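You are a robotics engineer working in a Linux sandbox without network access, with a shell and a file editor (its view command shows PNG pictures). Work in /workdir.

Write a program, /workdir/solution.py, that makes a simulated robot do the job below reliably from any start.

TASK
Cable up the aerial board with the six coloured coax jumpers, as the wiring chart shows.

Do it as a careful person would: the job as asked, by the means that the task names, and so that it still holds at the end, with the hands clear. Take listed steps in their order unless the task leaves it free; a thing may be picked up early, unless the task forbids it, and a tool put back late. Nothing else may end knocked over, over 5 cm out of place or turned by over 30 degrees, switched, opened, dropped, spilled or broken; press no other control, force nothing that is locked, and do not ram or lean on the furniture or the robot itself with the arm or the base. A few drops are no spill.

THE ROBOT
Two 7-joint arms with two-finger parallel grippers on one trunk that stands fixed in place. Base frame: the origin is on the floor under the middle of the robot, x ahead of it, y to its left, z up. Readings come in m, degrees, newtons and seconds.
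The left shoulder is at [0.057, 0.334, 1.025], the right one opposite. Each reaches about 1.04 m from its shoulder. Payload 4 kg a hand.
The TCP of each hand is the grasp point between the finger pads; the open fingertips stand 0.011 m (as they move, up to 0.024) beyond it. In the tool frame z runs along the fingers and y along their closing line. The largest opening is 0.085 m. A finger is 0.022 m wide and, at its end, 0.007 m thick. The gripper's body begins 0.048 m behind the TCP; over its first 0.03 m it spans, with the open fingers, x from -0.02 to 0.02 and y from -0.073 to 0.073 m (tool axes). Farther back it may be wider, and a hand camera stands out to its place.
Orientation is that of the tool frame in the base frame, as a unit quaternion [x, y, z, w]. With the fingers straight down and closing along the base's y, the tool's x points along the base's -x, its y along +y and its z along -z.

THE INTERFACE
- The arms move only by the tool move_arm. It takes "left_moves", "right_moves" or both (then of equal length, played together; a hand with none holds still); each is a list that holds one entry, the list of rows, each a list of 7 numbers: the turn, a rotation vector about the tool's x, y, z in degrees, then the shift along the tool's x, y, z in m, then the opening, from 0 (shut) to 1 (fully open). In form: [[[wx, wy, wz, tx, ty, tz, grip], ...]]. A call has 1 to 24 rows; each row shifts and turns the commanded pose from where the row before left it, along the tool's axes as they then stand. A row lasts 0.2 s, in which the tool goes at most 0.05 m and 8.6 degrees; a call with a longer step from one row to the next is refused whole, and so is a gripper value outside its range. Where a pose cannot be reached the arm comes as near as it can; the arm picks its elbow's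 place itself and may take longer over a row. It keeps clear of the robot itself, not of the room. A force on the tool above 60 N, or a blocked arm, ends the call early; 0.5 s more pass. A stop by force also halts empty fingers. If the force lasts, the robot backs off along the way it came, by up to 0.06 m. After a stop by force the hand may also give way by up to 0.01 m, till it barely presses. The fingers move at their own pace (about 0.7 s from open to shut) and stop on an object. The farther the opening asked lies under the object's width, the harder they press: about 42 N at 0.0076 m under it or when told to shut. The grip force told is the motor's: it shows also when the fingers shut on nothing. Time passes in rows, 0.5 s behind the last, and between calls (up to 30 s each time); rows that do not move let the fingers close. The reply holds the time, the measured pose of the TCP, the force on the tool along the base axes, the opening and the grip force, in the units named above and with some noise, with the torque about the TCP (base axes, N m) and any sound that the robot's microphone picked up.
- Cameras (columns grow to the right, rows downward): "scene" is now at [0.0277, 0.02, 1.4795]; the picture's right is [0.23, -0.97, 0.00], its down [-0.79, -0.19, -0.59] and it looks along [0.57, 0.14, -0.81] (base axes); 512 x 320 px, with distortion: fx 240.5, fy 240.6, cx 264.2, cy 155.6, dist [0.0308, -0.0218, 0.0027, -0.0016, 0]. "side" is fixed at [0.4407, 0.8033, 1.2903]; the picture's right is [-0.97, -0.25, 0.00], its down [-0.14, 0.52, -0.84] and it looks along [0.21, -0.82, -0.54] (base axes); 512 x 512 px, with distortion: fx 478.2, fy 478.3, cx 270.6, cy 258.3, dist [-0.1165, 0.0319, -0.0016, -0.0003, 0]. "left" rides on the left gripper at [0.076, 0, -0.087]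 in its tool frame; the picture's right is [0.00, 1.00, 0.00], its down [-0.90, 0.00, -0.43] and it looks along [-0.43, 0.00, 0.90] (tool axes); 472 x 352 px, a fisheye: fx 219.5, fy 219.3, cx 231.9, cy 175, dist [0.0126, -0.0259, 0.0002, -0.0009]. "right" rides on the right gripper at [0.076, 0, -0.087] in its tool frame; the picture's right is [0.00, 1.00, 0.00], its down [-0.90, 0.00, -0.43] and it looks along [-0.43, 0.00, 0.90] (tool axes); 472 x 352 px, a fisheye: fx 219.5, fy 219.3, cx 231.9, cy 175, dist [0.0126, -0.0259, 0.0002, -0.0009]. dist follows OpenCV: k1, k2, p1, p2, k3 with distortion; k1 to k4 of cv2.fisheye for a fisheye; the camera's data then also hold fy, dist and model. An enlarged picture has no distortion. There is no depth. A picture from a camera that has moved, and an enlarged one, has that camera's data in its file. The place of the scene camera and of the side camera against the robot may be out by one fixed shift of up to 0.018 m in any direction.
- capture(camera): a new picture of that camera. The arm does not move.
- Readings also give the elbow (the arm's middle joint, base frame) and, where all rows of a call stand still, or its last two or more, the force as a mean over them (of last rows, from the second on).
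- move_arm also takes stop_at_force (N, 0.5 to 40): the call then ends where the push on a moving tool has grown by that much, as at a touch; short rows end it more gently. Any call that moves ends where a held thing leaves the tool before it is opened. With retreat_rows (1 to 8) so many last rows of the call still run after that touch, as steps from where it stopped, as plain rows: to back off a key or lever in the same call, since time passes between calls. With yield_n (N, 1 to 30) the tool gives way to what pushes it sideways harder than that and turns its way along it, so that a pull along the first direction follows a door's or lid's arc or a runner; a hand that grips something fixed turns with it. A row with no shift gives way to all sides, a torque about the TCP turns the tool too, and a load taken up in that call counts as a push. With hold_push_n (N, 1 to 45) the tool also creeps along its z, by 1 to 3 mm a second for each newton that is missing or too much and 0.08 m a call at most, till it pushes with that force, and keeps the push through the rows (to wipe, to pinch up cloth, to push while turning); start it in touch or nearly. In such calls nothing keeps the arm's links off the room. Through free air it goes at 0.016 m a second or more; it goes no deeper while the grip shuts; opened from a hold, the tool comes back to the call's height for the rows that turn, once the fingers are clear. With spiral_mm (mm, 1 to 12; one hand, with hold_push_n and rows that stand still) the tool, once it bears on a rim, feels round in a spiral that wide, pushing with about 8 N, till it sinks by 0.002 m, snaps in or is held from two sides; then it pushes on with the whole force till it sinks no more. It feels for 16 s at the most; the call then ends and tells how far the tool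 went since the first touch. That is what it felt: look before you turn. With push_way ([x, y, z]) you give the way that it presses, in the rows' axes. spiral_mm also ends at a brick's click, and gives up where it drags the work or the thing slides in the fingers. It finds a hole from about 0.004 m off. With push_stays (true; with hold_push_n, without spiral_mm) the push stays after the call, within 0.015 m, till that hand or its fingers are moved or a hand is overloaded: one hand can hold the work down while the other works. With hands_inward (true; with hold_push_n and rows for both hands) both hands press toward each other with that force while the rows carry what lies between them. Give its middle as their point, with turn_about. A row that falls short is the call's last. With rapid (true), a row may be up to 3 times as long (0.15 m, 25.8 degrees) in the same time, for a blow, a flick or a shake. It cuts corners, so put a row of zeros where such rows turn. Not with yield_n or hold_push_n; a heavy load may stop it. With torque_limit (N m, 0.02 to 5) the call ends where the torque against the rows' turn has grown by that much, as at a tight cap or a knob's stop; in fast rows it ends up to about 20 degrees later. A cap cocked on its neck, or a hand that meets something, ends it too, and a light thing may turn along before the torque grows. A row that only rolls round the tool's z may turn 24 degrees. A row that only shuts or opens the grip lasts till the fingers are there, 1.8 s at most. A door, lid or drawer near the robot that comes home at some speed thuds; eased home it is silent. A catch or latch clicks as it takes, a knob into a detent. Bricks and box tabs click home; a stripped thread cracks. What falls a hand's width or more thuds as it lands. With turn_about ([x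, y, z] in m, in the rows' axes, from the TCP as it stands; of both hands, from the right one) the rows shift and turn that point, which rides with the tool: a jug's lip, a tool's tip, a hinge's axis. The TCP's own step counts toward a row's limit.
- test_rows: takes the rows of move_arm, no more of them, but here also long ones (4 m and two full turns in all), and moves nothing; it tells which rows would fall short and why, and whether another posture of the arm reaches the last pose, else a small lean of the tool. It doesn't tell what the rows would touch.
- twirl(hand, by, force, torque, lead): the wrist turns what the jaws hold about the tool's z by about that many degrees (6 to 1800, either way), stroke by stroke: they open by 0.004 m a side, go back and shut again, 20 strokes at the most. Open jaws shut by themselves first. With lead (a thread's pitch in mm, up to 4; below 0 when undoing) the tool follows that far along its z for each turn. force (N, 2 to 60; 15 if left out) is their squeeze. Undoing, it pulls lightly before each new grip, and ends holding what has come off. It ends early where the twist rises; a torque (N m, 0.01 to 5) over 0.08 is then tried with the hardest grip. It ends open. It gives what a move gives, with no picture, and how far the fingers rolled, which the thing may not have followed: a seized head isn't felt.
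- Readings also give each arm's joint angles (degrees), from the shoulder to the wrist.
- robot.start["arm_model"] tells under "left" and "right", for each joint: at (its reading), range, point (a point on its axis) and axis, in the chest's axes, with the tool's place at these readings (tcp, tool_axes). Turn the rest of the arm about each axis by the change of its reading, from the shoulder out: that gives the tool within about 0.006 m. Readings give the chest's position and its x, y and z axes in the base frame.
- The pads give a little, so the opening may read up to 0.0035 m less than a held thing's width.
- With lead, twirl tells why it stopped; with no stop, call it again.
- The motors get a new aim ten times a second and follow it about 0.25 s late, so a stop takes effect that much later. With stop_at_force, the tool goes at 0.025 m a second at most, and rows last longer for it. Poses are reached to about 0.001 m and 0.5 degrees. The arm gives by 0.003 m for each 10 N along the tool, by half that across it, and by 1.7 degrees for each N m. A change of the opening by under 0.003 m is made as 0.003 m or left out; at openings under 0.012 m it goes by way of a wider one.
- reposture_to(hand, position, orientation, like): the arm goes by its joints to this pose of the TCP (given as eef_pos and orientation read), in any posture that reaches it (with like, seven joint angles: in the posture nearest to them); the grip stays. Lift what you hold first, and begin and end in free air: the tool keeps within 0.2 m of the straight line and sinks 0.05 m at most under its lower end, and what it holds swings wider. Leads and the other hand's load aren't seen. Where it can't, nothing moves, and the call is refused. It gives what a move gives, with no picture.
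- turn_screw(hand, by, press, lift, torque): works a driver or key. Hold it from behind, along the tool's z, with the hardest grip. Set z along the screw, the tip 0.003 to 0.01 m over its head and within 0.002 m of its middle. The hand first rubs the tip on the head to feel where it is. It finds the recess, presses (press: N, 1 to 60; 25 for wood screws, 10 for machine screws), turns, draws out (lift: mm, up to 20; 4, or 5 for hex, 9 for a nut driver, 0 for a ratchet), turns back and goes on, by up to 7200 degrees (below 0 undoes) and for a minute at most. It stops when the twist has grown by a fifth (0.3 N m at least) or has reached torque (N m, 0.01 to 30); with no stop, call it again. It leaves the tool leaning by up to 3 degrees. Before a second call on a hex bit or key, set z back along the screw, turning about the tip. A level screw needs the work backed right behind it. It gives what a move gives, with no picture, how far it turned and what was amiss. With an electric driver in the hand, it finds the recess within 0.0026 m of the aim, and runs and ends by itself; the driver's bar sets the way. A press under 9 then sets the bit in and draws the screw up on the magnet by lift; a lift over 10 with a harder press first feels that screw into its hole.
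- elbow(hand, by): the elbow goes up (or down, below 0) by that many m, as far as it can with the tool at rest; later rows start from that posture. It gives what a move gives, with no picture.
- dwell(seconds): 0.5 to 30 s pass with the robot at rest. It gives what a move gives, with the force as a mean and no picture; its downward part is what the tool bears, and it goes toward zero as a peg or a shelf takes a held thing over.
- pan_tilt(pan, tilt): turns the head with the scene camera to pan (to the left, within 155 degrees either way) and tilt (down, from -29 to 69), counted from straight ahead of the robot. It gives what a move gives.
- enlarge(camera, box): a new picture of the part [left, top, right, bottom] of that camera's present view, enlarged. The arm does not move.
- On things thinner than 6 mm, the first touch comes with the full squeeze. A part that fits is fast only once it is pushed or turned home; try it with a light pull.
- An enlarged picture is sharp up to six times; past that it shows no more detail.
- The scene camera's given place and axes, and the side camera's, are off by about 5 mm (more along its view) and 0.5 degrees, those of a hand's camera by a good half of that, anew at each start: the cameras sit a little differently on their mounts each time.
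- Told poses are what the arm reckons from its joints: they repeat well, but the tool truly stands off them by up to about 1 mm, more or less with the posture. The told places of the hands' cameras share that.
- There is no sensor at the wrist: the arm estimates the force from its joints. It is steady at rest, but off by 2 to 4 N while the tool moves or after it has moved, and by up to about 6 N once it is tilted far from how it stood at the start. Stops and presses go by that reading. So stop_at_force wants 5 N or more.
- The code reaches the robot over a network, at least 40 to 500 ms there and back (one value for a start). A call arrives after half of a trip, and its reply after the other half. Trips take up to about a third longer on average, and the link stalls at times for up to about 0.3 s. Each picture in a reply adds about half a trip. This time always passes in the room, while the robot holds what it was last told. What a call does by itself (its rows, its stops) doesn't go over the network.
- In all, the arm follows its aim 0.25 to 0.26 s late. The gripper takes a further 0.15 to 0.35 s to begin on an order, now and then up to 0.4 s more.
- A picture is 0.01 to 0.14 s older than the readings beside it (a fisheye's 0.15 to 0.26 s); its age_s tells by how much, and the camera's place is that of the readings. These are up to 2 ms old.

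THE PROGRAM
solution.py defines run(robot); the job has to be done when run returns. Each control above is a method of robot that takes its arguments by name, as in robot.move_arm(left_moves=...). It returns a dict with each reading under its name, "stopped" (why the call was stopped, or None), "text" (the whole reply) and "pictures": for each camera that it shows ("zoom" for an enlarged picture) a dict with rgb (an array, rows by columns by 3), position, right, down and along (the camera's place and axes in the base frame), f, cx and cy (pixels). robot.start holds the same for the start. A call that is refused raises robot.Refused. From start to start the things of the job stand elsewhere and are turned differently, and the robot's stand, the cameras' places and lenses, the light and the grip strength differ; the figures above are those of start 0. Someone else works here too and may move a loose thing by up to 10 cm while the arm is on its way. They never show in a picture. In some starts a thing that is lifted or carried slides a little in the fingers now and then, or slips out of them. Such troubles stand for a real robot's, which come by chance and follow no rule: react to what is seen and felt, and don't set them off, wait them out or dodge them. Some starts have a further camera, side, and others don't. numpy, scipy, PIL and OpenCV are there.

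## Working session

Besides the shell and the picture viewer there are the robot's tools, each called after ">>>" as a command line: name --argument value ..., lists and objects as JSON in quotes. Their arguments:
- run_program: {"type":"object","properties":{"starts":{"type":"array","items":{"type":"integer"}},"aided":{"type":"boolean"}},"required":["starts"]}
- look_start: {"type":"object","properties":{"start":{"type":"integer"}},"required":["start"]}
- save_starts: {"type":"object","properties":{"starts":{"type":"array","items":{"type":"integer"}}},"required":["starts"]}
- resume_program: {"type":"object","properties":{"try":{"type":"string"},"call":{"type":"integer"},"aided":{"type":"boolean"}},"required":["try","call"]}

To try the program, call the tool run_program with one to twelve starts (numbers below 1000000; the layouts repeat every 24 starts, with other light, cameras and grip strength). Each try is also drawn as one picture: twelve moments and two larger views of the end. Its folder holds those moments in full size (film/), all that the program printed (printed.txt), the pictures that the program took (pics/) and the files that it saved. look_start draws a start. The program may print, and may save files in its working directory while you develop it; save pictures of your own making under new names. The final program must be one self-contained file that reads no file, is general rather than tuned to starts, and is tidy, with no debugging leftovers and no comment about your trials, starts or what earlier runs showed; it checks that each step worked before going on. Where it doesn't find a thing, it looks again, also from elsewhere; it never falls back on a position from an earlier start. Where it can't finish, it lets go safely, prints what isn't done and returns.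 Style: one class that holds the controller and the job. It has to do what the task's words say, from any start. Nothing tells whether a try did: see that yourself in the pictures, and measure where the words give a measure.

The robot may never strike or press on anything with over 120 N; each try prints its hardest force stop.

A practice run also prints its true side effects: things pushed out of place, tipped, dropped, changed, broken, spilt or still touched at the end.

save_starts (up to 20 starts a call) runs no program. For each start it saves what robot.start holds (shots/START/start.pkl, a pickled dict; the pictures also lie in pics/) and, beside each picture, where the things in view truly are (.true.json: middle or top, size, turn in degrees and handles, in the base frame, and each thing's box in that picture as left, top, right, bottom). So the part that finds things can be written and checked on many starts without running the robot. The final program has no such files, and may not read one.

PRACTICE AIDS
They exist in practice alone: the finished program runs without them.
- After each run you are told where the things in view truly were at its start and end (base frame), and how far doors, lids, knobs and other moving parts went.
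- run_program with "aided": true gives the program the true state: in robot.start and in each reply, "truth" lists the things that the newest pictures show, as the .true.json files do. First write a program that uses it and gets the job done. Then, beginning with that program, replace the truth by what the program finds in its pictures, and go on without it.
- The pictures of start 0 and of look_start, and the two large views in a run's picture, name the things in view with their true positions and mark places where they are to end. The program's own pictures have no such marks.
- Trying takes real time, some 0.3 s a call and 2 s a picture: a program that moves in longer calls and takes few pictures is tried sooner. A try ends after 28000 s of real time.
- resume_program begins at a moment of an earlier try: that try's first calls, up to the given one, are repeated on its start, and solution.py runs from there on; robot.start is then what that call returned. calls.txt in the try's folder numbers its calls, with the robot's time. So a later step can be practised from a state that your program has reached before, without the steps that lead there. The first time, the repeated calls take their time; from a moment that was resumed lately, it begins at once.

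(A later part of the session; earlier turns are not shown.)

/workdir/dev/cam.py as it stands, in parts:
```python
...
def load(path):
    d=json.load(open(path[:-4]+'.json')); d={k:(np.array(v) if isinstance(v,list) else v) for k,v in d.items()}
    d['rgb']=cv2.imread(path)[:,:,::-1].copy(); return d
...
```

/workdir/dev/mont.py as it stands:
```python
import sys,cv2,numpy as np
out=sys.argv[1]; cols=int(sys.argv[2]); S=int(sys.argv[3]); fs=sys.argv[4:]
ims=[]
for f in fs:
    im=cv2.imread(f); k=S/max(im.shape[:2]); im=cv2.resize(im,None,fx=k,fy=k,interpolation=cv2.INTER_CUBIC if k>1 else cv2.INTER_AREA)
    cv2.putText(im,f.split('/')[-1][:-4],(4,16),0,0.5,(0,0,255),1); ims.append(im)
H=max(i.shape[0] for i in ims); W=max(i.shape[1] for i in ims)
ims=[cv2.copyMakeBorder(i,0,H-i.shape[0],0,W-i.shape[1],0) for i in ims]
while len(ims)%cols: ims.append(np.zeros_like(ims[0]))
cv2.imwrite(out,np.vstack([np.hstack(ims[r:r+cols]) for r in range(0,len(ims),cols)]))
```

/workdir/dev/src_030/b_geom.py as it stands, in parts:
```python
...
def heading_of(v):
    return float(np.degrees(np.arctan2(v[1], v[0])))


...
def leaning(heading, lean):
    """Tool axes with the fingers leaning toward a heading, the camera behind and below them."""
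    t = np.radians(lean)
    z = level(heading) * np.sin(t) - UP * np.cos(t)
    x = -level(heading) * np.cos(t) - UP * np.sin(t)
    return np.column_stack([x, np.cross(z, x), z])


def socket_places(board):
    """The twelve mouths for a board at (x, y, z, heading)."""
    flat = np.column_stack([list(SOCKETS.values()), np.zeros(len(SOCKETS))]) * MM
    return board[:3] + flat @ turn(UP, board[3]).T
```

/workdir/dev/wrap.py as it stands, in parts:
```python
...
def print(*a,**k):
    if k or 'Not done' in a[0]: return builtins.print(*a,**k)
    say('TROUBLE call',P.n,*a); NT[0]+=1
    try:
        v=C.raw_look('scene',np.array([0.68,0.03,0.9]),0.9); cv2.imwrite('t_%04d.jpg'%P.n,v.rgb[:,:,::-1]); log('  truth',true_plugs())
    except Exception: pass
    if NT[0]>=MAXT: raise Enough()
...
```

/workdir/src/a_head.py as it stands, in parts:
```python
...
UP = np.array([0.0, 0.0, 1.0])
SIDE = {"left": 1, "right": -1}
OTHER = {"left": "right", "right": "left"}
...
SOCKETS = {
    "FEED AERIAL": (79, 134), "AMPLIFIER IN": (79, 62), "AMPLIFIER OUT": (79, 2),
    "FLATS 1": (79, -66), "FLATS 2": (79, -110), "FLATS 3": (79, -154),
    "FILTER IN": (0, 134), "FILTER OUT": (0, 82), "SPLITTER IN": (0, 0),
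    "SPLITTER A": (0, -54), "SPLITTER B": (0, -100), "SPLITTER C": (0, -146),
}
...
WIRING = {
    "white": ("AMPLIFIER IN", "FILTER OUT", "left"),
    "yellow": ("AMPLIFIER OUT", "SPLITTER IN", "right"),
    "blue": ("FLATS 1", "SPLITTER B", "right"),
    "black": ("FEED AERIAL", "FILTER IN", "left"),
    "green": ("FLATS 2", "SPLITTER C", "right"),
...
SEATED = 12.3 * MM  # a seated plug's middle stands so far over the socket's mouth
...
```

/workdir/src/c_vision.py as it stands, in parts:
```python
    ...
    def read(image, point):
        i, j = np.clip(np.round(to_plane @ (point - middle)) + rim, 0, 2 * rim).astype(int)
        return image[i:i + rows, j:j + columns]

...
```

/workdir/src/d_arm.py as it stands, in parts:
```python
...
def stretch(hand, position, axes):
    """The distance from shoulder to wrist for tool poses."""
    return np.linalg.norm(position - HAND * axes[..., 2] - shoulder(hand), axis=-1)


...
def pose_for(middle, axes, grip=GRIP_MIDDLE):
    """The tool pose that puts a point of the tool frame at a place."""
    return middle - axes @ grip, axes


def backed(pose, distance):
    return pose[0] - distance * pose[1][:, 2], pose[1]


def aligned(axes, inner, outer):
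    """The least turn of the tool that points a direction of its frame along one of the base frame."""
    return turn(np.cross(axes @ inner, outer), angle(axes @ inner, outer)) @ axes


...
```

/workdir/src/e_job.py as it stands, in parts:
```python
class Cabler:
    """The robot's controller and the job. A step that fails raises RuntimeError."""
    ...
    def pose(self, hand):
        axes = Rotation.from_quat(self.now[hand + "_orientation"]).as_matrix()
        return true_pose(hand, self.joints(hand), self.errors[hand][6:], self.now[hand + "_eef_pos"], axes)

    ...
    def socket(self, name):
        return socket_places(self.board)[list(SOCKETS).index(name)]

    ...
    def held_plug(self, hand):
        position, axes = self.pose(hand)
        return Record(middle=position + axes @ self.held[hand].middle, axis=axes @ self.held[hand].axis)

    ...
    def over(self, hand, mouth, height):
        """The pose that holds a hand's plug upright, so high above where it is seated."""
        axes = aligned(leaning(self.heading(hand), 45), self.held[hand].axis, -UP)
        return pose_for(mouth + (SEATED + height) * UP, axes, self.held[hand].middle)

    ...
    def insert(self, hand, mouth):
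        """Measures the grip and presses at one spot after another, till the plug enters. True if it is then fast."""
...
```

```bash
cd /workdir; awk '$1>=532 && $1<=560' runs/033_start1/log.txt | cut -c1-150; r=runs/033_start1; python dev/mont.py v/m.png 3 600 $r/p_0393.jpg $r/p_0478.jpg $r/p_0550.jpg $r/p_0571.jpg $r/p_0678.jpg $r/t_0693.jpg
```

```text
532 871   held right [ 5.   0.8 19.1] ang 50.0 True score 0.58 tilt 5 
532 871 == step green {'left': True, 'right': True} 8
532 871 carry_to_board
533 874    move left 7 [0.5567, -0.013, 1.0518] [ 28.  24. -32.  99.  72.  49.  85.] [2.2, 0.8, 0.0] 0.0136
533 874    move right 7 [0.6877, 0.0022, 1.0488] [  4.  42. -13.  66. -44.  56. -96.] [-0.5, -1.1, 0.5] 0.0136
534 876    move left 8 [0.5341, -0.1168, 1.0222] [ 42.  35. -30.  87.  75.  59.  79.] [2.0, 0.4, -0.6] 0.0136
534 876    move right 8 [0.6638, -0.1012, 0.9992] [ -9.  41. -15.  79. -48.  56. -80.] [-0.1, -0.2, 1.1] 0.0136
535 878    move left 8 [0.5336, -0.1182, 0.9226] [ 44.  43. -27.  94.  86.  55.  64.] [1.0, 1.2, 0.2] 0.0136
535 878    move right 8 [0.665, -0.1018, 0.8789] [-11.  51. -18.  85. -53.  44. -65.] [-0.5, -0.3, 0.8] 0.0136
535 878 plug_in right FLATS 2
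536 879    move right 3 [0.6651, -0.1018, 0.879] [-11.  52. -18.  84. -53.  45. -65.] [-0.1, -0.9, 1.4] 0.0136
538 881    move right 5 [0.6655, -0.1015, 0.8437] [-11.  55. -19.  85. -54.  42. -61.] [-2.0, -1.5, 1.0] 0.0136
539 881   held right [ 5.1  0.8 19.6] ang 50.3 True score 0.61 tilt 0 
540 882    move right 2 [0.6656, -0.1025, 0.8324] [-12.  56. -20.  85. -55.  41. -59.] [-0.6, 0.0, 1.4] 0.0136
541 883    move right 1 [0.6643, -0.1026, 0.8323] [-12.  56. -20.  86. -55.  41. -58.] [0.1, -0.9, 0.6] 0.0136
542 884    move right 1 [0.6656, -0.1015, 0.8328] [-12.  57. -20.  85. -55.  41. -59.] [0.1, -1.2, 1.0] 0.0136
542 884   probe right mouth [-0.2  0.4] [0.1, -1.2, 1.0]
543 886    move right 4 [0.6652, -0.1019, 0.8261] [-12.  58. -20.  85. -55.  41. -58.] [-3.4, -1.7, 10.7] 0.0136
543 886    nudge [  0.    0.  -12.5] h 6.9 [-3.4, -1.7, 10.7] off 0.4 -0.1 
544 887    move right 2 [0.6648, -0.1022, 0.8243] [-12.  58. -21.  86. -56.  40. -56.] [-0.3, -2.9, 14.1] 0.0136
544 887    nudge [-2.6 -0.6 -5. ] h 5.1 [-0.3, -2.9, 14.1] off 0.1 0.1 
545 888   ! move_arm None |  | ['heard: snap']
545 888    move right 3 [0.6647, -0.1027, 0.8191] [-13.  59. -22.  86. -56.  39. -55.] [-0.8, -2.6, 20.9] 0.0136
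545 888    nudge [ -2.   -1.6 -11. ] h 0.0 [-0.8, -2.6, 20.9] off -0.2 -0.0 snap
546 890    move right 5 [0.6652, -0.1024, 0.8194] [-12.  58. -20.  85. -55.  40. -57.] [0.2, -0.9, -2.6] 0.0136
546 890    nudge [ 3.7  1.  17.3] h 0.1 [0.2, -0.9, -2.6] off -0.2 -0.2 
546 890   pressed (True, True)
547 891    move right 3 [0.6642, -0.1024, 0.8214] [-12.  58. -20.  85. -55.  40. -57.] [-0.3, 0.0, 0.4] 0.0304
548 893    move right 4 [0.6532, -0.1476, 0.8598] [-16.  53. -19.  87. -53.  46. -58.] [-0.7, -0.7, 0.3] 0.0304
549 894    move right 5 [0.6226, -0.2405, 0.8597] [-27.  52. -18.  90. -50.  53. -52.] [1.4, 16.2, 0.8] 0.0304
550 894   seated FLATS 2 right BA [ 0.6663 -0.091   0.7903] true None
550 894 == step green {'left': True, 'right': None} 9
550 894 plug_in left SPLITTER C
551 896    move left 5 [0.5699, -0.1214, 0.8829] [ 43.  48. -24.  91.  91.  51.  61.] [0.9, 1.0, -0.3] 0.0136
553 898   ! move_arm None |  | ['heard: pop']
553 898    move right 5 [0.6248, -0.2513, 1.0003] [-26.  38. -15.  83. -46.  66. -68.] [-0.2, -0.9, 0.0] 0.0304
554 898   top 0.40 [-0.004 -0.03   0.     0.   ]
555 898   top 0.47 [-0.006 -0.032  0.     0.   ]
556 898   top 0.36 [-0.003 -0.034  0.     0.   ]
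557 902    move left 4 [0.5633, -0.1534, 0.8822] [ 46.  51. -24.  85.  88.  54.  65.] [0.7, 1.4, -2.1] 0.0136
559 904    move left 5 [0.5654, -0.1514, 0.8476] [ 46.  54. -23.  86.  91.  52.  60.] [2.1, 0.1, -0.6] 0.0136
560 904   held left [ 5.4 -0.3 20.8] ang 51.5 True score 0.43 tilt 4 
```

View /workdir/v/m.png

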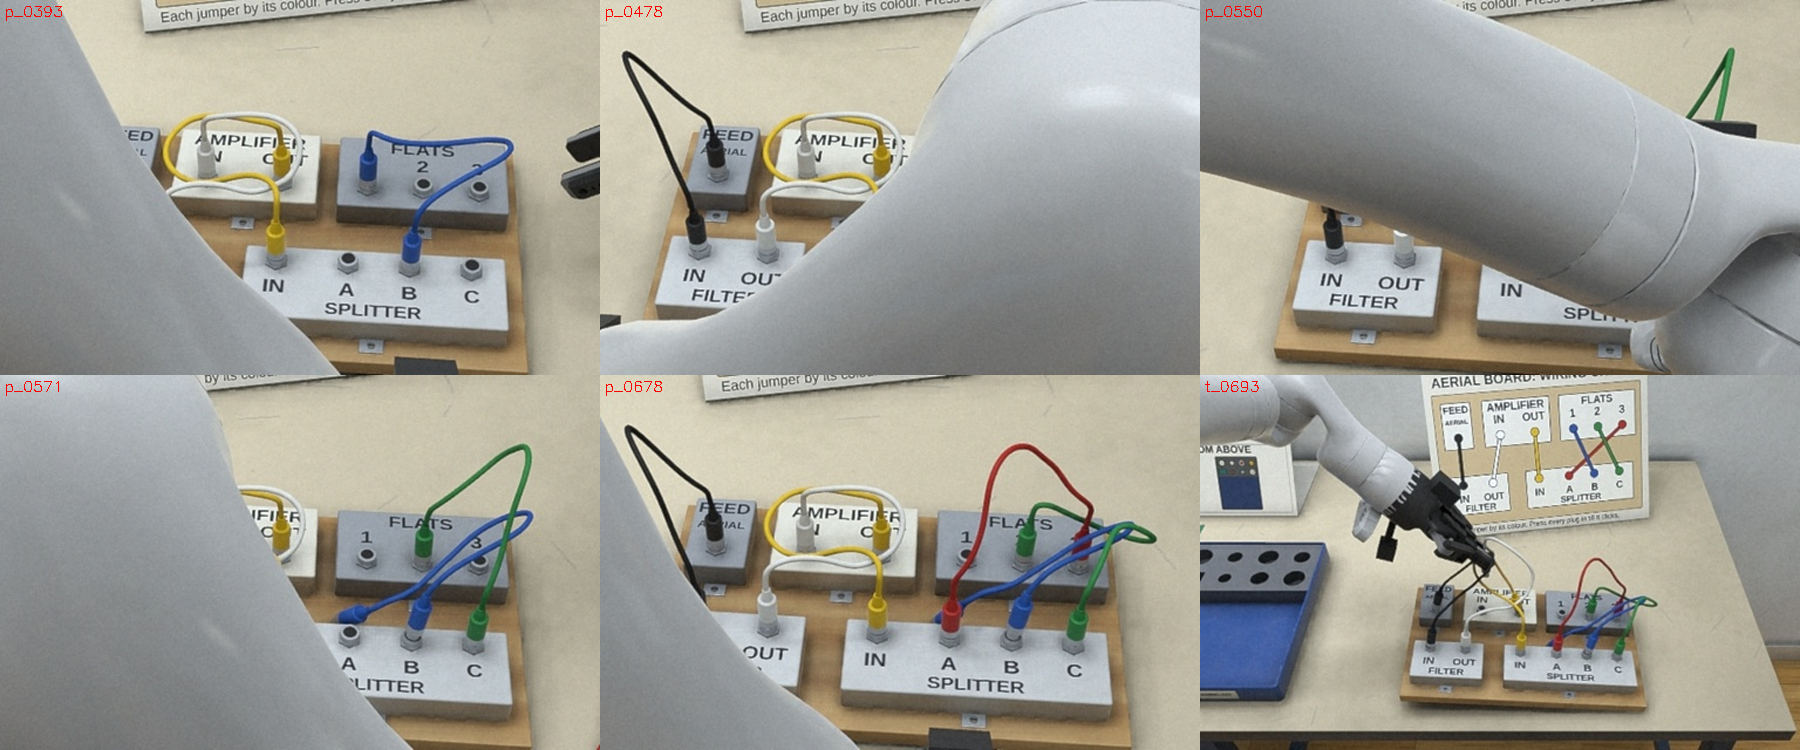

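```bash
cd /workdir; cat > dev/t_twist.py <<'EOF'
import sys,re; sys.path.insert(0,'/workdir/dev')
from lib import *
exec(open('/workdir/src/e_job.py').read())
for run in sys.argv[1:]:
    log=open(f'runs/{run}/log.txt').read().split('\n'); last={}
    for l in log:
        m=re.match(r'(\d+) \d+ carry_to_board',l)
        if m:
            try: d,n=pickle.load(open(f'runs/{run}/s_{int(m[1]):04d}.pkl','rb'))
            except FileNotFoundError: continue
            C=Cabler.__new__(Cabler); vars(C).update(d)
            if not hasattr(C,'errors'): C.errors={k:np.zeros(13) for k in('left','right')}
            pl={h:C.held_plug(h) for h in SIDE}
            if abs(pl['left'].middle[2]-pl['right'].middle[2])<0.08: continue
            back,front,bh=WIRING[C.colour]; fh=OTHER[bh]
            keeper=max(SIDE,key=lambda h:pl[h].middle[2])
            th={}
            for h in SIDE:
                a=aligned(C.pose(h)[1],C.held[h].axis,-UP); b=C.over(h,np.zeros(3),0)[1]
                th[h]=np.degrees(Rotation.from_matrix(b@a.T).as_rotvec()[2])
            off=pl[bh].middle-pl[fh].middle
            phi=(heading_of(C.socket(back)-C.socket(front))-heading_of(off)+180)%360-180
            last[C.colour]='%s keeper %s off %.0f phi %.0f th keeper %.0f taker %.0f twist %.0f'%(C.colour.ljust(6),'back ' if keeper==bh else 'front',np.hypot(*off[:2])*1000,phi,th[keeper],th[OTHER[keeper]],2*phi-sum(th.values()))
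    print(run); print('\n'.join('  '+v for v in last.values()))
EOF
python dev/t_twist.py 033_start1 033_start8 033_start2 033_start10; fs=""; for r in 033_start8 033_start2 033_start10; do fs="$fs $(ls runs/$r/p_*.jpg | sed -n '4p;6p;10p;12p')"; done; python dev/mont.py v/m.png 4 480 $fs
```

```text
033_start1
  white  keeper back  off 54 phi -87 th keeper -0 taker -0 twist -173
  yellow keeper back  off 74 phi 84 th keeper 0 taker 0 twist 169
  blue   keeper front off 45 phi 90 th keeper 50 taker -2 twist 131
  black  keeper front off 55 phi -32 th keeper -0 taker 0 twist -64
  green  keeper front off 50 phi 53 th keeper -0 taker -0 twist 107
  red    keeper back  off 55 phi 8 th keeper 0 taker 1 twist 15
033_start8
  white  keeper back  off 51 phi -73 th keeper 0 taker -0 twist -146
  yellow keeper back  off 58 phi 69 th keeper -0 taker -0 twist 139
  blue   keeper back  off 48 phi 92 th keeper 0 taker -0 twist 184
  black  keeper front off 53 phi -33 th keeper 0 taker -0 twist -65
  green  keeper front off 70 phi 54 th keeper 0 taker 0 twist 107
  red    keeper front off 54 phi -20 th keeper 1 taker -0 twist -41
033_start2
  white  keeper front off 39 phi -29 th keeper -0 taker -0 twist -58
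  yellow keeper back  off 53 phi 73 th keeper 0 taker -0 twist 146
  blue   keeper front off 63 phi 40 th keeper -0 taker 1 twist 79
  black  keeper front off 69 phi -21 th keeper -0 taker 0 twist -43
  green  keeper front off 52 phi 51 th keeper 0 taker -0 twist 101
  red    keeper front off 66 phi -38 th keeper -0 taker -1 twist -76
033_start10
  white  keeper back  off 73 phi -107 th keeper 0 taker 0 twist -215
  yellow keeper back  off 58 phi 72 th keeper 0 taker 0 twist 143
  blue   keeper front off 60 phi 37 th keeper 0 taker 1 twist 73
  black  keeper front off 70 phi -20 th keeper 0 taker 0 twist -41
  green  keeper front off 74 phi 41 th keeper -0 taker -1 twist 84
  red    keeper front off 53 phi -23 th keeper 0 taker -0 twist -47
```

View /workdir/v/m.png

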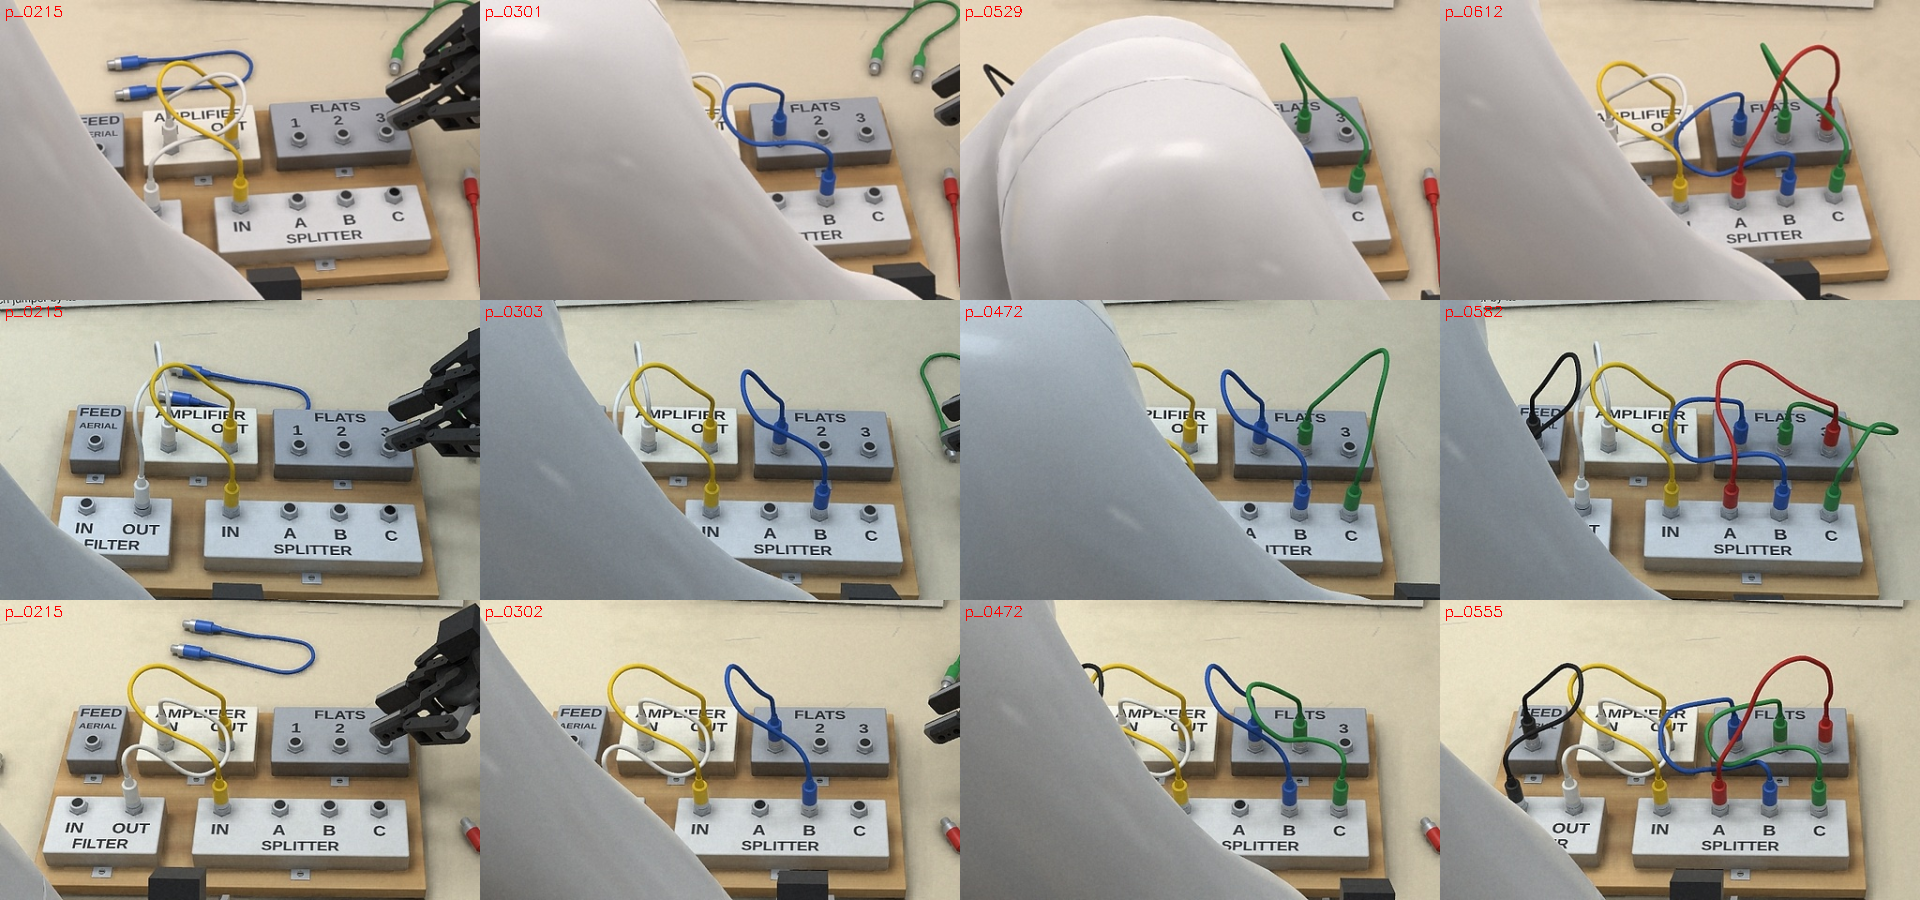

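```bash
cd /workdir; cat > /tmp/t.py <<'EOF'
import sys; sys.path.insert(0,'/workdir/dev')
from lib import *
for board in ([0.64,0.09,0.791,-4],[0.64,0.09,0.791,8],[0.64,0.0,0.791,0],[0.60,0.02,0.791,0],[0.59,-0.055,0.791,8]):
    P=socket_places(np.array(board))
    for k in (0,1,2,5):
        out=[]
        for hd in (80,70,60):
            ax=leaning(board[3]+hd,45)
            r=[stretch('right',*pose_for(P[k]+(SEATED+h)*UP,ax)) for h in (0,0.06,0.18)]+[stretch('right',*backed(pose_for(P[k]+SEATED*UP,ax),0.06))]
            out.append(np.round(r,3))
        print(board,list(SOCKETS)[k],*out)
import json,glob
B=[]
for f in sorted(glob.glob('/workdir/shots/*/pics/*scene.true.json')):
    d=json.load(open(f)); d=d if isinstance(d,list) else d.get('things',d)
    print(f.split('/')[3],[(t['name'][:5],np.round(t.get('centre',t.get('top',0)),2).tolist()) for t in d if 'plug' in t['name'] and t['name'][:5] in('white','blue ','green') or 'board' in t['name']])
EOF
python /tmp/t.py 2>&1 | cut -c1-230
```

```text
[0.64, 0.09, 0.791, -4] FEED AERIAL [0.696 0.7   0.723 0.67 ] [0.67  0.674 0.697 0.638] [0.65  0.654 0.679 0.614]
[0.64, 0.09, 0.791, -4] AMPLIFIER IN [0.66  0.664 0.688 0.638] [0.631 0.635 0.66  0.602] [0.609 0.613 0.639 0.574]
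[0.64, 0.09, 0.791, -4] AMPLIFIER OUT [0.635 0.64  0.664 0.616] [0.604 0.608 0.634 0.578] [0.579 0.583 0.61  0.546]
[0.64, 0.09, 0.791, -4] FLATS 3 [0.594 0.599 0.625 0.585] [0.558 0.562 0.59  0.541] [0.525 0.53  0.56  0.501]
[0.64, 0.09, 0.791, 8] FEED AERIAL [0.717 0.721 0.743 0.699] [0.685 0.689 0.712 0.659] [0.658 0.662 0.686 0.626]
[0.64, 0.09, 0.791, 8] AMPLIFIER IN [0.695 0.699 0.722 0.681] [0.661 0.665 0.689 0.639] [0.631 0.636 0.66  0.603]
[0.64, 0.09, 0.791, 8] AMPLIFIER OUT [0.683 0.687 0.71  0.672] [0.647 0.651 0.675 0.628] [0.615 0.619 0.645 0.589]
[0.64, 0.09, 0.791, 8] FLATS 3 [0.674 0.678 0.701 0.673] [0.635 0.639 0.664 0.626] [0.598 0.602 0.629 0.581]
[0.64, 0.0, 0.791, 0] FEED AERIAL [0.665 0.669 0.693 0.646] [0.633 0.638 0.662 0.607] [0.608 0.612 0.638 0.575]
[0.64, 0.0, 0.791, 0] AMPLIFIER IN [0.642 0.646 0.671 0.628] [0.608 0.613 0.638 0.586] [0.579 0.584 0.611 0.55 ]
[0.64, 0.0, 0.791, 0] AMPLIFIER OUT [0.629 0.633 0.658 0.618] [0.593 0.598 0.624 0.575] [0.562 0.566 0.594 0.536]
[0.64, 0.0, 0.791, 0] FLATS 3 [0.621 0.625 0.651 0.621] [0.582 0.586 0.613 0.574] [0.545 0.549 0.578 0.529]
[0.6, 0.02, 0.791, 0] FEED AERIAL [0.636 0.64  0.665 0.616] [0.606 0.61  0.636 0.578] [0.582 0.586 0.613 0.548]
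[0.6, 0.02, 0.791, 0] AMPLIFIER IN [0.61  0.614 0.64  0.594] [0.577 0.581 0.609 0.553] [0.549 0.554 0.583 0.519]
[0.6, 0.02, 0.791, 0] AMPLIFIER OUT [0.594 0.598 0.625 0.581] [0.559 0.563 0.591 0.539] [0.528 0.533 0.563 0.501]
[0.6, 0.02, 0.791, 0] FLATS 3 [0.58  0.584 0.611 0.578] [0.541 0.546 0.575 0.532] [0.504 0.51  0.54  0.487]
[0.59, -0.055, 0.791, 8] FEED AERIAL [0.613 0.618 0.643 0.602] [0.577 0.582 0.609 0.559] [0.546 0.551 0.579 0.52 ]
[0.59, -0.055, 0.791, 8] AMPLIFIER IN [0.604 0.609 0.635 0.598] [0.567 0.571 0.599 0.553] [0.532 0.537 0.567 0.511]
[0.59, -0.055, 0.791, 8] AMPLIFIER OUT [0.603 0.608 0.634 0.602] [0.564 0.569 0.597 0.555] [0.528 0.533 0.563 0.511]
[0.59, -0.055, 0.791, 8] FLATS 3 [0.628 0.633 0.658 0.637] [0.588 0.593 0.62  0.59 ] [0.549 0.554 0.582 0.543]
0 [('white', [0.83, -0.06, 0.75]), ('white', [0.78, -0.06, 0.75]), ('blue ', [0.77, 0.22, 0.75]), ('blue ', [0.82, 0.22, 0.75])]
1 [('white', [0.86, -0.09, 0.75]), ('white', [0.8, -0.1, 0.75]), ('blue ', [0.78, 0.08, 0.75]), ('blue ', [0.84, 0.08, 0.75])]
10 [('white', [0.84, -0.04, 0.75]), ('white', [0.79, -0.03, 0.75]), ('blue ', [0.86, 0.17, 0.75]), ('blue ', [0.91, 0.16, 0.75])]
11 [('white', [0.92, -0.23, 0.75]), ('white', [0.87, -0.2, 0.75]), ('blue ', [0.86, 0.02, 0.75]), ('blue ', [0.9, 0.0, 0.75])]
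12 [('white', [0.88, -0.15, 0.75]), ('white', [0.84, -0.16, 0.75]), ('blue ', [0.84, 0.13, 0.75]), ('blue ', [0.89, 0.11, 0.75])]
13 [('white', [0.87, -0.12, 0.75]), ('white', [0.82, -0.11, 0.75]), ('blue ', [0.81, 0.17, 0.75]), ('blue ', [0.86, 0.16, 0.75])]
14 [('white', [0.81, -0.17, 0.75]), ('white', [0.76, -0.17, 0.75]), ('blue ', [0.82, 0.04, 0.75]), ('blue ', [0.87, 0.04, 0.75])]
15 [('white', [0.86, -0.11, 0.75]), ('white', [0.82, -0.09, 0.75]), ('blue ', [0.82, 0.03, 0.75]), ('blue ', [0.86, 0.06, 0.75])]
16 [('white', [0.86, -0.14, 0.75]), ('white', [0.8, -0.15, 0.75]), ('blue ', [0.84, 0.06, 0.75]), ('blue ', [0.88, 0.04, 0.75])]
17 [('white', [0.82, -0.06, 0.75]), ('white', [0.78, -0.08, 0.75]), ('blue ', [0.79, 0.07, 0.75]), ('blue ', [0.83, 0.1, 0.75])]
18 [('white', [0.87, -0.12, 0.75]), ('white', [0.82, -0.11, 0.75]), ('blue ', [0.81, 0.2, 0.75]), ('blue ', [0.86, 0.19, 0.75])]
19 [('white', [0.85, -0.17, 0.75]), ('white', [0.81, -0.18, 0.75]), ('blue ', [0.82, 0.08, 0.75]), ('blue ', [0.86, 0.05, 0.75])]
2 [('white', [0.88, -0.11, 0.75]), ('white', [0.83, -0.12, 0.75]), ('blue ', [0.78, 0.03, 0.75]), ('blue ', [0.83, 0.02, 0.75])]
20 [('white', [0.85, -0.2, 0.75]), ('white', [0.8, -0.2, 0.75]), ('blue ', [0.69, 0.22, 0.75]), ('blue ', [0.73, 0.24, 0.75])]
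21 [('white', [0.88, -0.09, 0.75]), ('white', [0.83, -0.09, 0.75]), ('blue ', [0.85, 0.2, 0.75]), ('blue ', [0.89, 0.22, 0.75])]
22 [('white', [0.88, -0.09, 0.75]), ('white', [0.84, -0.1, 0.75]), ('blue ', [0.8, 0.17, 0.75]), ('blue ', [0.83, 0.14, 0.75])]
23 [('white', [0.84, -0.09, 0.75]), ('white', [0.8, -0.1, 0.75]), ('blue ', [0.83, 0.15, 0.75]), ('blue ', [0.86, 0.15, 0.75])]
3 [('white', [0.86, -0.2, 0.75]), ('white', [0.82, -0.17, 0.75]), ('blue ', [0.82, 0.08, 0.75]), ('blue ', [0.87, 0.07, 0.75])]
4 [('white', [0.86, -0.12, 0.75]), ('white', [0.82, -0.14, 0.75]), ('blue ', [0.82, 0.2, 0.75]), ('blue ', [0.87, 0.2, 0.75])]
5 [('white', [0.87, 0.01, 0.75]), ('white', [0.82, 0.01, 0.75]), ('blue ', [0.8, 0.17, 0.75]), ('blue ', [0.85, 0.19, 0.75])]
6 [('white', [0.84, -0.09, 0.75]), ('white', [0.8, -0.07, 0.75]), ('blue ', [0.79, 0.17, 0.75]), ('blue ', [0.82, 0.2, 0.75])]
7 [('white', [0.85, -0.1, 0.75]), ('white', [0.8, -0.11, 0.75]), ('blue ', [0.82, 0.17, 0.75]), ('blue ', [0.87, 0.18, 0.75])]
8 [('white', [0.87, -0.09, 0.75]), ('white', [0.82, -0.09, 0.75]), ('blue ', [0.79, 0.12, 0.75]), ('blue ', [0.85, 0.13, 0.75])]
9 [('white', [0.85, -0.16, 0.75]), ('white', [0.8, -0.17, 0.75]), ('blue ', [0.81, 0.16, 0.75]), ('blue ', [0.86, 0.18, 0.75])]
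```

```bash
cd /workdir && wc -l src/* && cat src/a_head.py src/b_geom.py
```

```text
   64 src/a_head.py
   45 src/b_geom.py
  342 src/c_vision.py
  167 src/d_arm.py
  765 src/e_job.py
 1383 total
"""Cables up the aerial board with the six coloured coax jumpers.

A jumper is picked off the table by one plug and passed from hand to hand in the air, until each
hand holds one plug upright in a firm grip. Then the plugs are pressed into their sockets.
"""
import itertools
from types import SimpleNamespace as Record

import cv2
import numpy as np
from scipy.optimize import least_squares
from scipy.spatial.transform import Rotation

MM = 0.001
UP = np.array([0.0, 0.0, 1.0])
SIDE = {"left": 1, "right": -1}
OTHER = {"left": "right", "right": "left"}

TABLE_Z = 0.740
SOCKET_HEIGHT = 0.0507
# Socket mouths in the board's frame (mm; x to the back, y to the left).
SOCKETS = {
    "FEED AERIAL": (79, 134), "AMPLIFIER IN": (79, 62), "AMPLIFIER OUT": (79, 2),
    "FLATS 1": (79, -66), "FLATS 2": (79, -110), "FLATS 3": (79, -154),
    "FILTER IN": (0, 134), "FILTER OUT": (0, 82), "SPLITTER IN": (0, 0),
    "SPLITTER A": (0, -54), "SPLITTER B": (0, -100), "SPLITTER C": (0, -146),
}
# The wiring chart: back socket, front socket, and the hand that plugs the back one. The order runs
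# from the middle outward, so that this hand always has a free side to lean over.
WIRING = {
    "white": ("AMPLIFIER IN", "FILTER OUT", "left"),
    "yellow": ("AMPLIFIER OUT", "SPLITTER IN", "right"),
    "blue": ("FLATS 1", "SPLITTER B", "right"),
    "black": ("FEED AERIAL", "FILTER IN", "left"),
    "green": ("FLATS 2", "SPLITTER C", "right"),
    "red": ("FLATS 3", "SPLITTER A", "right"),
}

# A plug along its axis, from its middle toward the tip (mm).
PIN_END, COLLAR_END, BODY_END, BODY_START, SLEEVE_START = 22.0, 13.0, 6.5, -13.2, -23.3
PIN_R, BODY_R, SLEEVE_R, SLEEVE_END_R = 4.6, 6.88, 4.3, 2.9
PLUG_WIDTH, CABLE_WIDTH = 2 * BODY_R * MM, 0.005
ARC_POINTS = 36  # so many points of a plug's outline lie on its cross edges
SEATED = 12.3 * MM  # a seated plug's middle stands so far over the socket's mouth
# How far the aim is lowered in each stage of a press, and how near its seat the plug must then be for the next.
PRESS_STAGES = ((0.0125, 0.009), (0.005, 0.0077), (0.011, 0.006), (0.004, 0.005), (0.004, 0.0))
# Between the fingers, a plug seems so much nearer to the camera, and to point so many degrees more toward it.
HELD_DEPTH, HELD_SLANT = 1.5 * MM, 4.5
SHADED = {"white": "grey"}  # how a colour looks on a plug that stands upright
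LEAST_FIT = {"white": 0.39, "black": 0.36, "blue": 0.25, "green": 0.25, "red": 0.25, "yellow": 0.25}

UPPER_ARM, FOREARM, HAND = 0.4208, 0.3144, 0.3095
FULL_GAP = 0.085
WIDE_GAP = 0.06
NARROW_GAP = 0.03
PAD_END = 0.0245  # the fingertips stand so far beyond the TCP when they are shut on a plug
# The grip for plugging, in the tool frame: the plug lies across the pads' corner at 45 degrees.
GRIP_MIDDLE = np.array([0.0045, 0.0, 0.02])
GRIP_AXIS = np.array([1.0, 0.0, 1.0]) / np.sqrt(2)
HALF_TURN = np.diag([-1.0, -1.0, 1.0])  # rolls the tool so that its camera changes sides

STATION = np.array([0.63, 0.0, 0.98])  # where a plug hangs when it is handed over
ALOFT_Z = 1.0  # an empty hand clears everything on the board at this height
CARRY_Z = 1.18  # and a hanging jumper at this one


# ---------------------------------------------------------------- geometry

def unit(v):
    v = np.asarray(v, float)
    return v / (np.linalg.norm(v, axis=-1, keepdims=True) + 1e-12)


def level(heading):
    """The level unit vector at a heading (degrees from x toward y)."""
    h = np.radians(heading)
    return np.stack([np.cos(h), np.sin(h), 0 * h], -1)


def heading_of(v):
    return float(np.degrees(np.arctan2(v[1], v[0])))


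def turn(axis, degrees):
    return Rotation.from_rotvec(unit(axis) * np.radians(degrees)).as_matrix()


def angle(a, b):
    return float(np.degrees(np.arccos(np.clip(unit(a) @ unit(b), -1, 1))))


def across(v):
    """Two unit vectors square to v and to each other."""
    a = unit(np.cross(v, UP if abs(unit(v)[2]) < 0.9 else [1.0, 0, 0]))
    return a, np.cross(unit(v), a)


def leaning(heading, lean):
    """Tool axes with the fingers leaning toward a heading, the camera behind and below them."""
    t = np.radians(lean)
    z = level(heading) * np.sin(t) - UP * np.cos(t)
    x = -level(heading) * np.cos(t) - UP * np.sin(t)
    return np.column_stack([x, np.cross(z, x), z])


def socket_places(board):
    """The twelve mouths for a board at (x, y, z, heading)."""
    flat = np.column_stack([list(SOCKETS.values()), np.zeros(len(SOCKETS))]) * MM
    return board[:3] + flat @ turn(UP, board[3]).T
```

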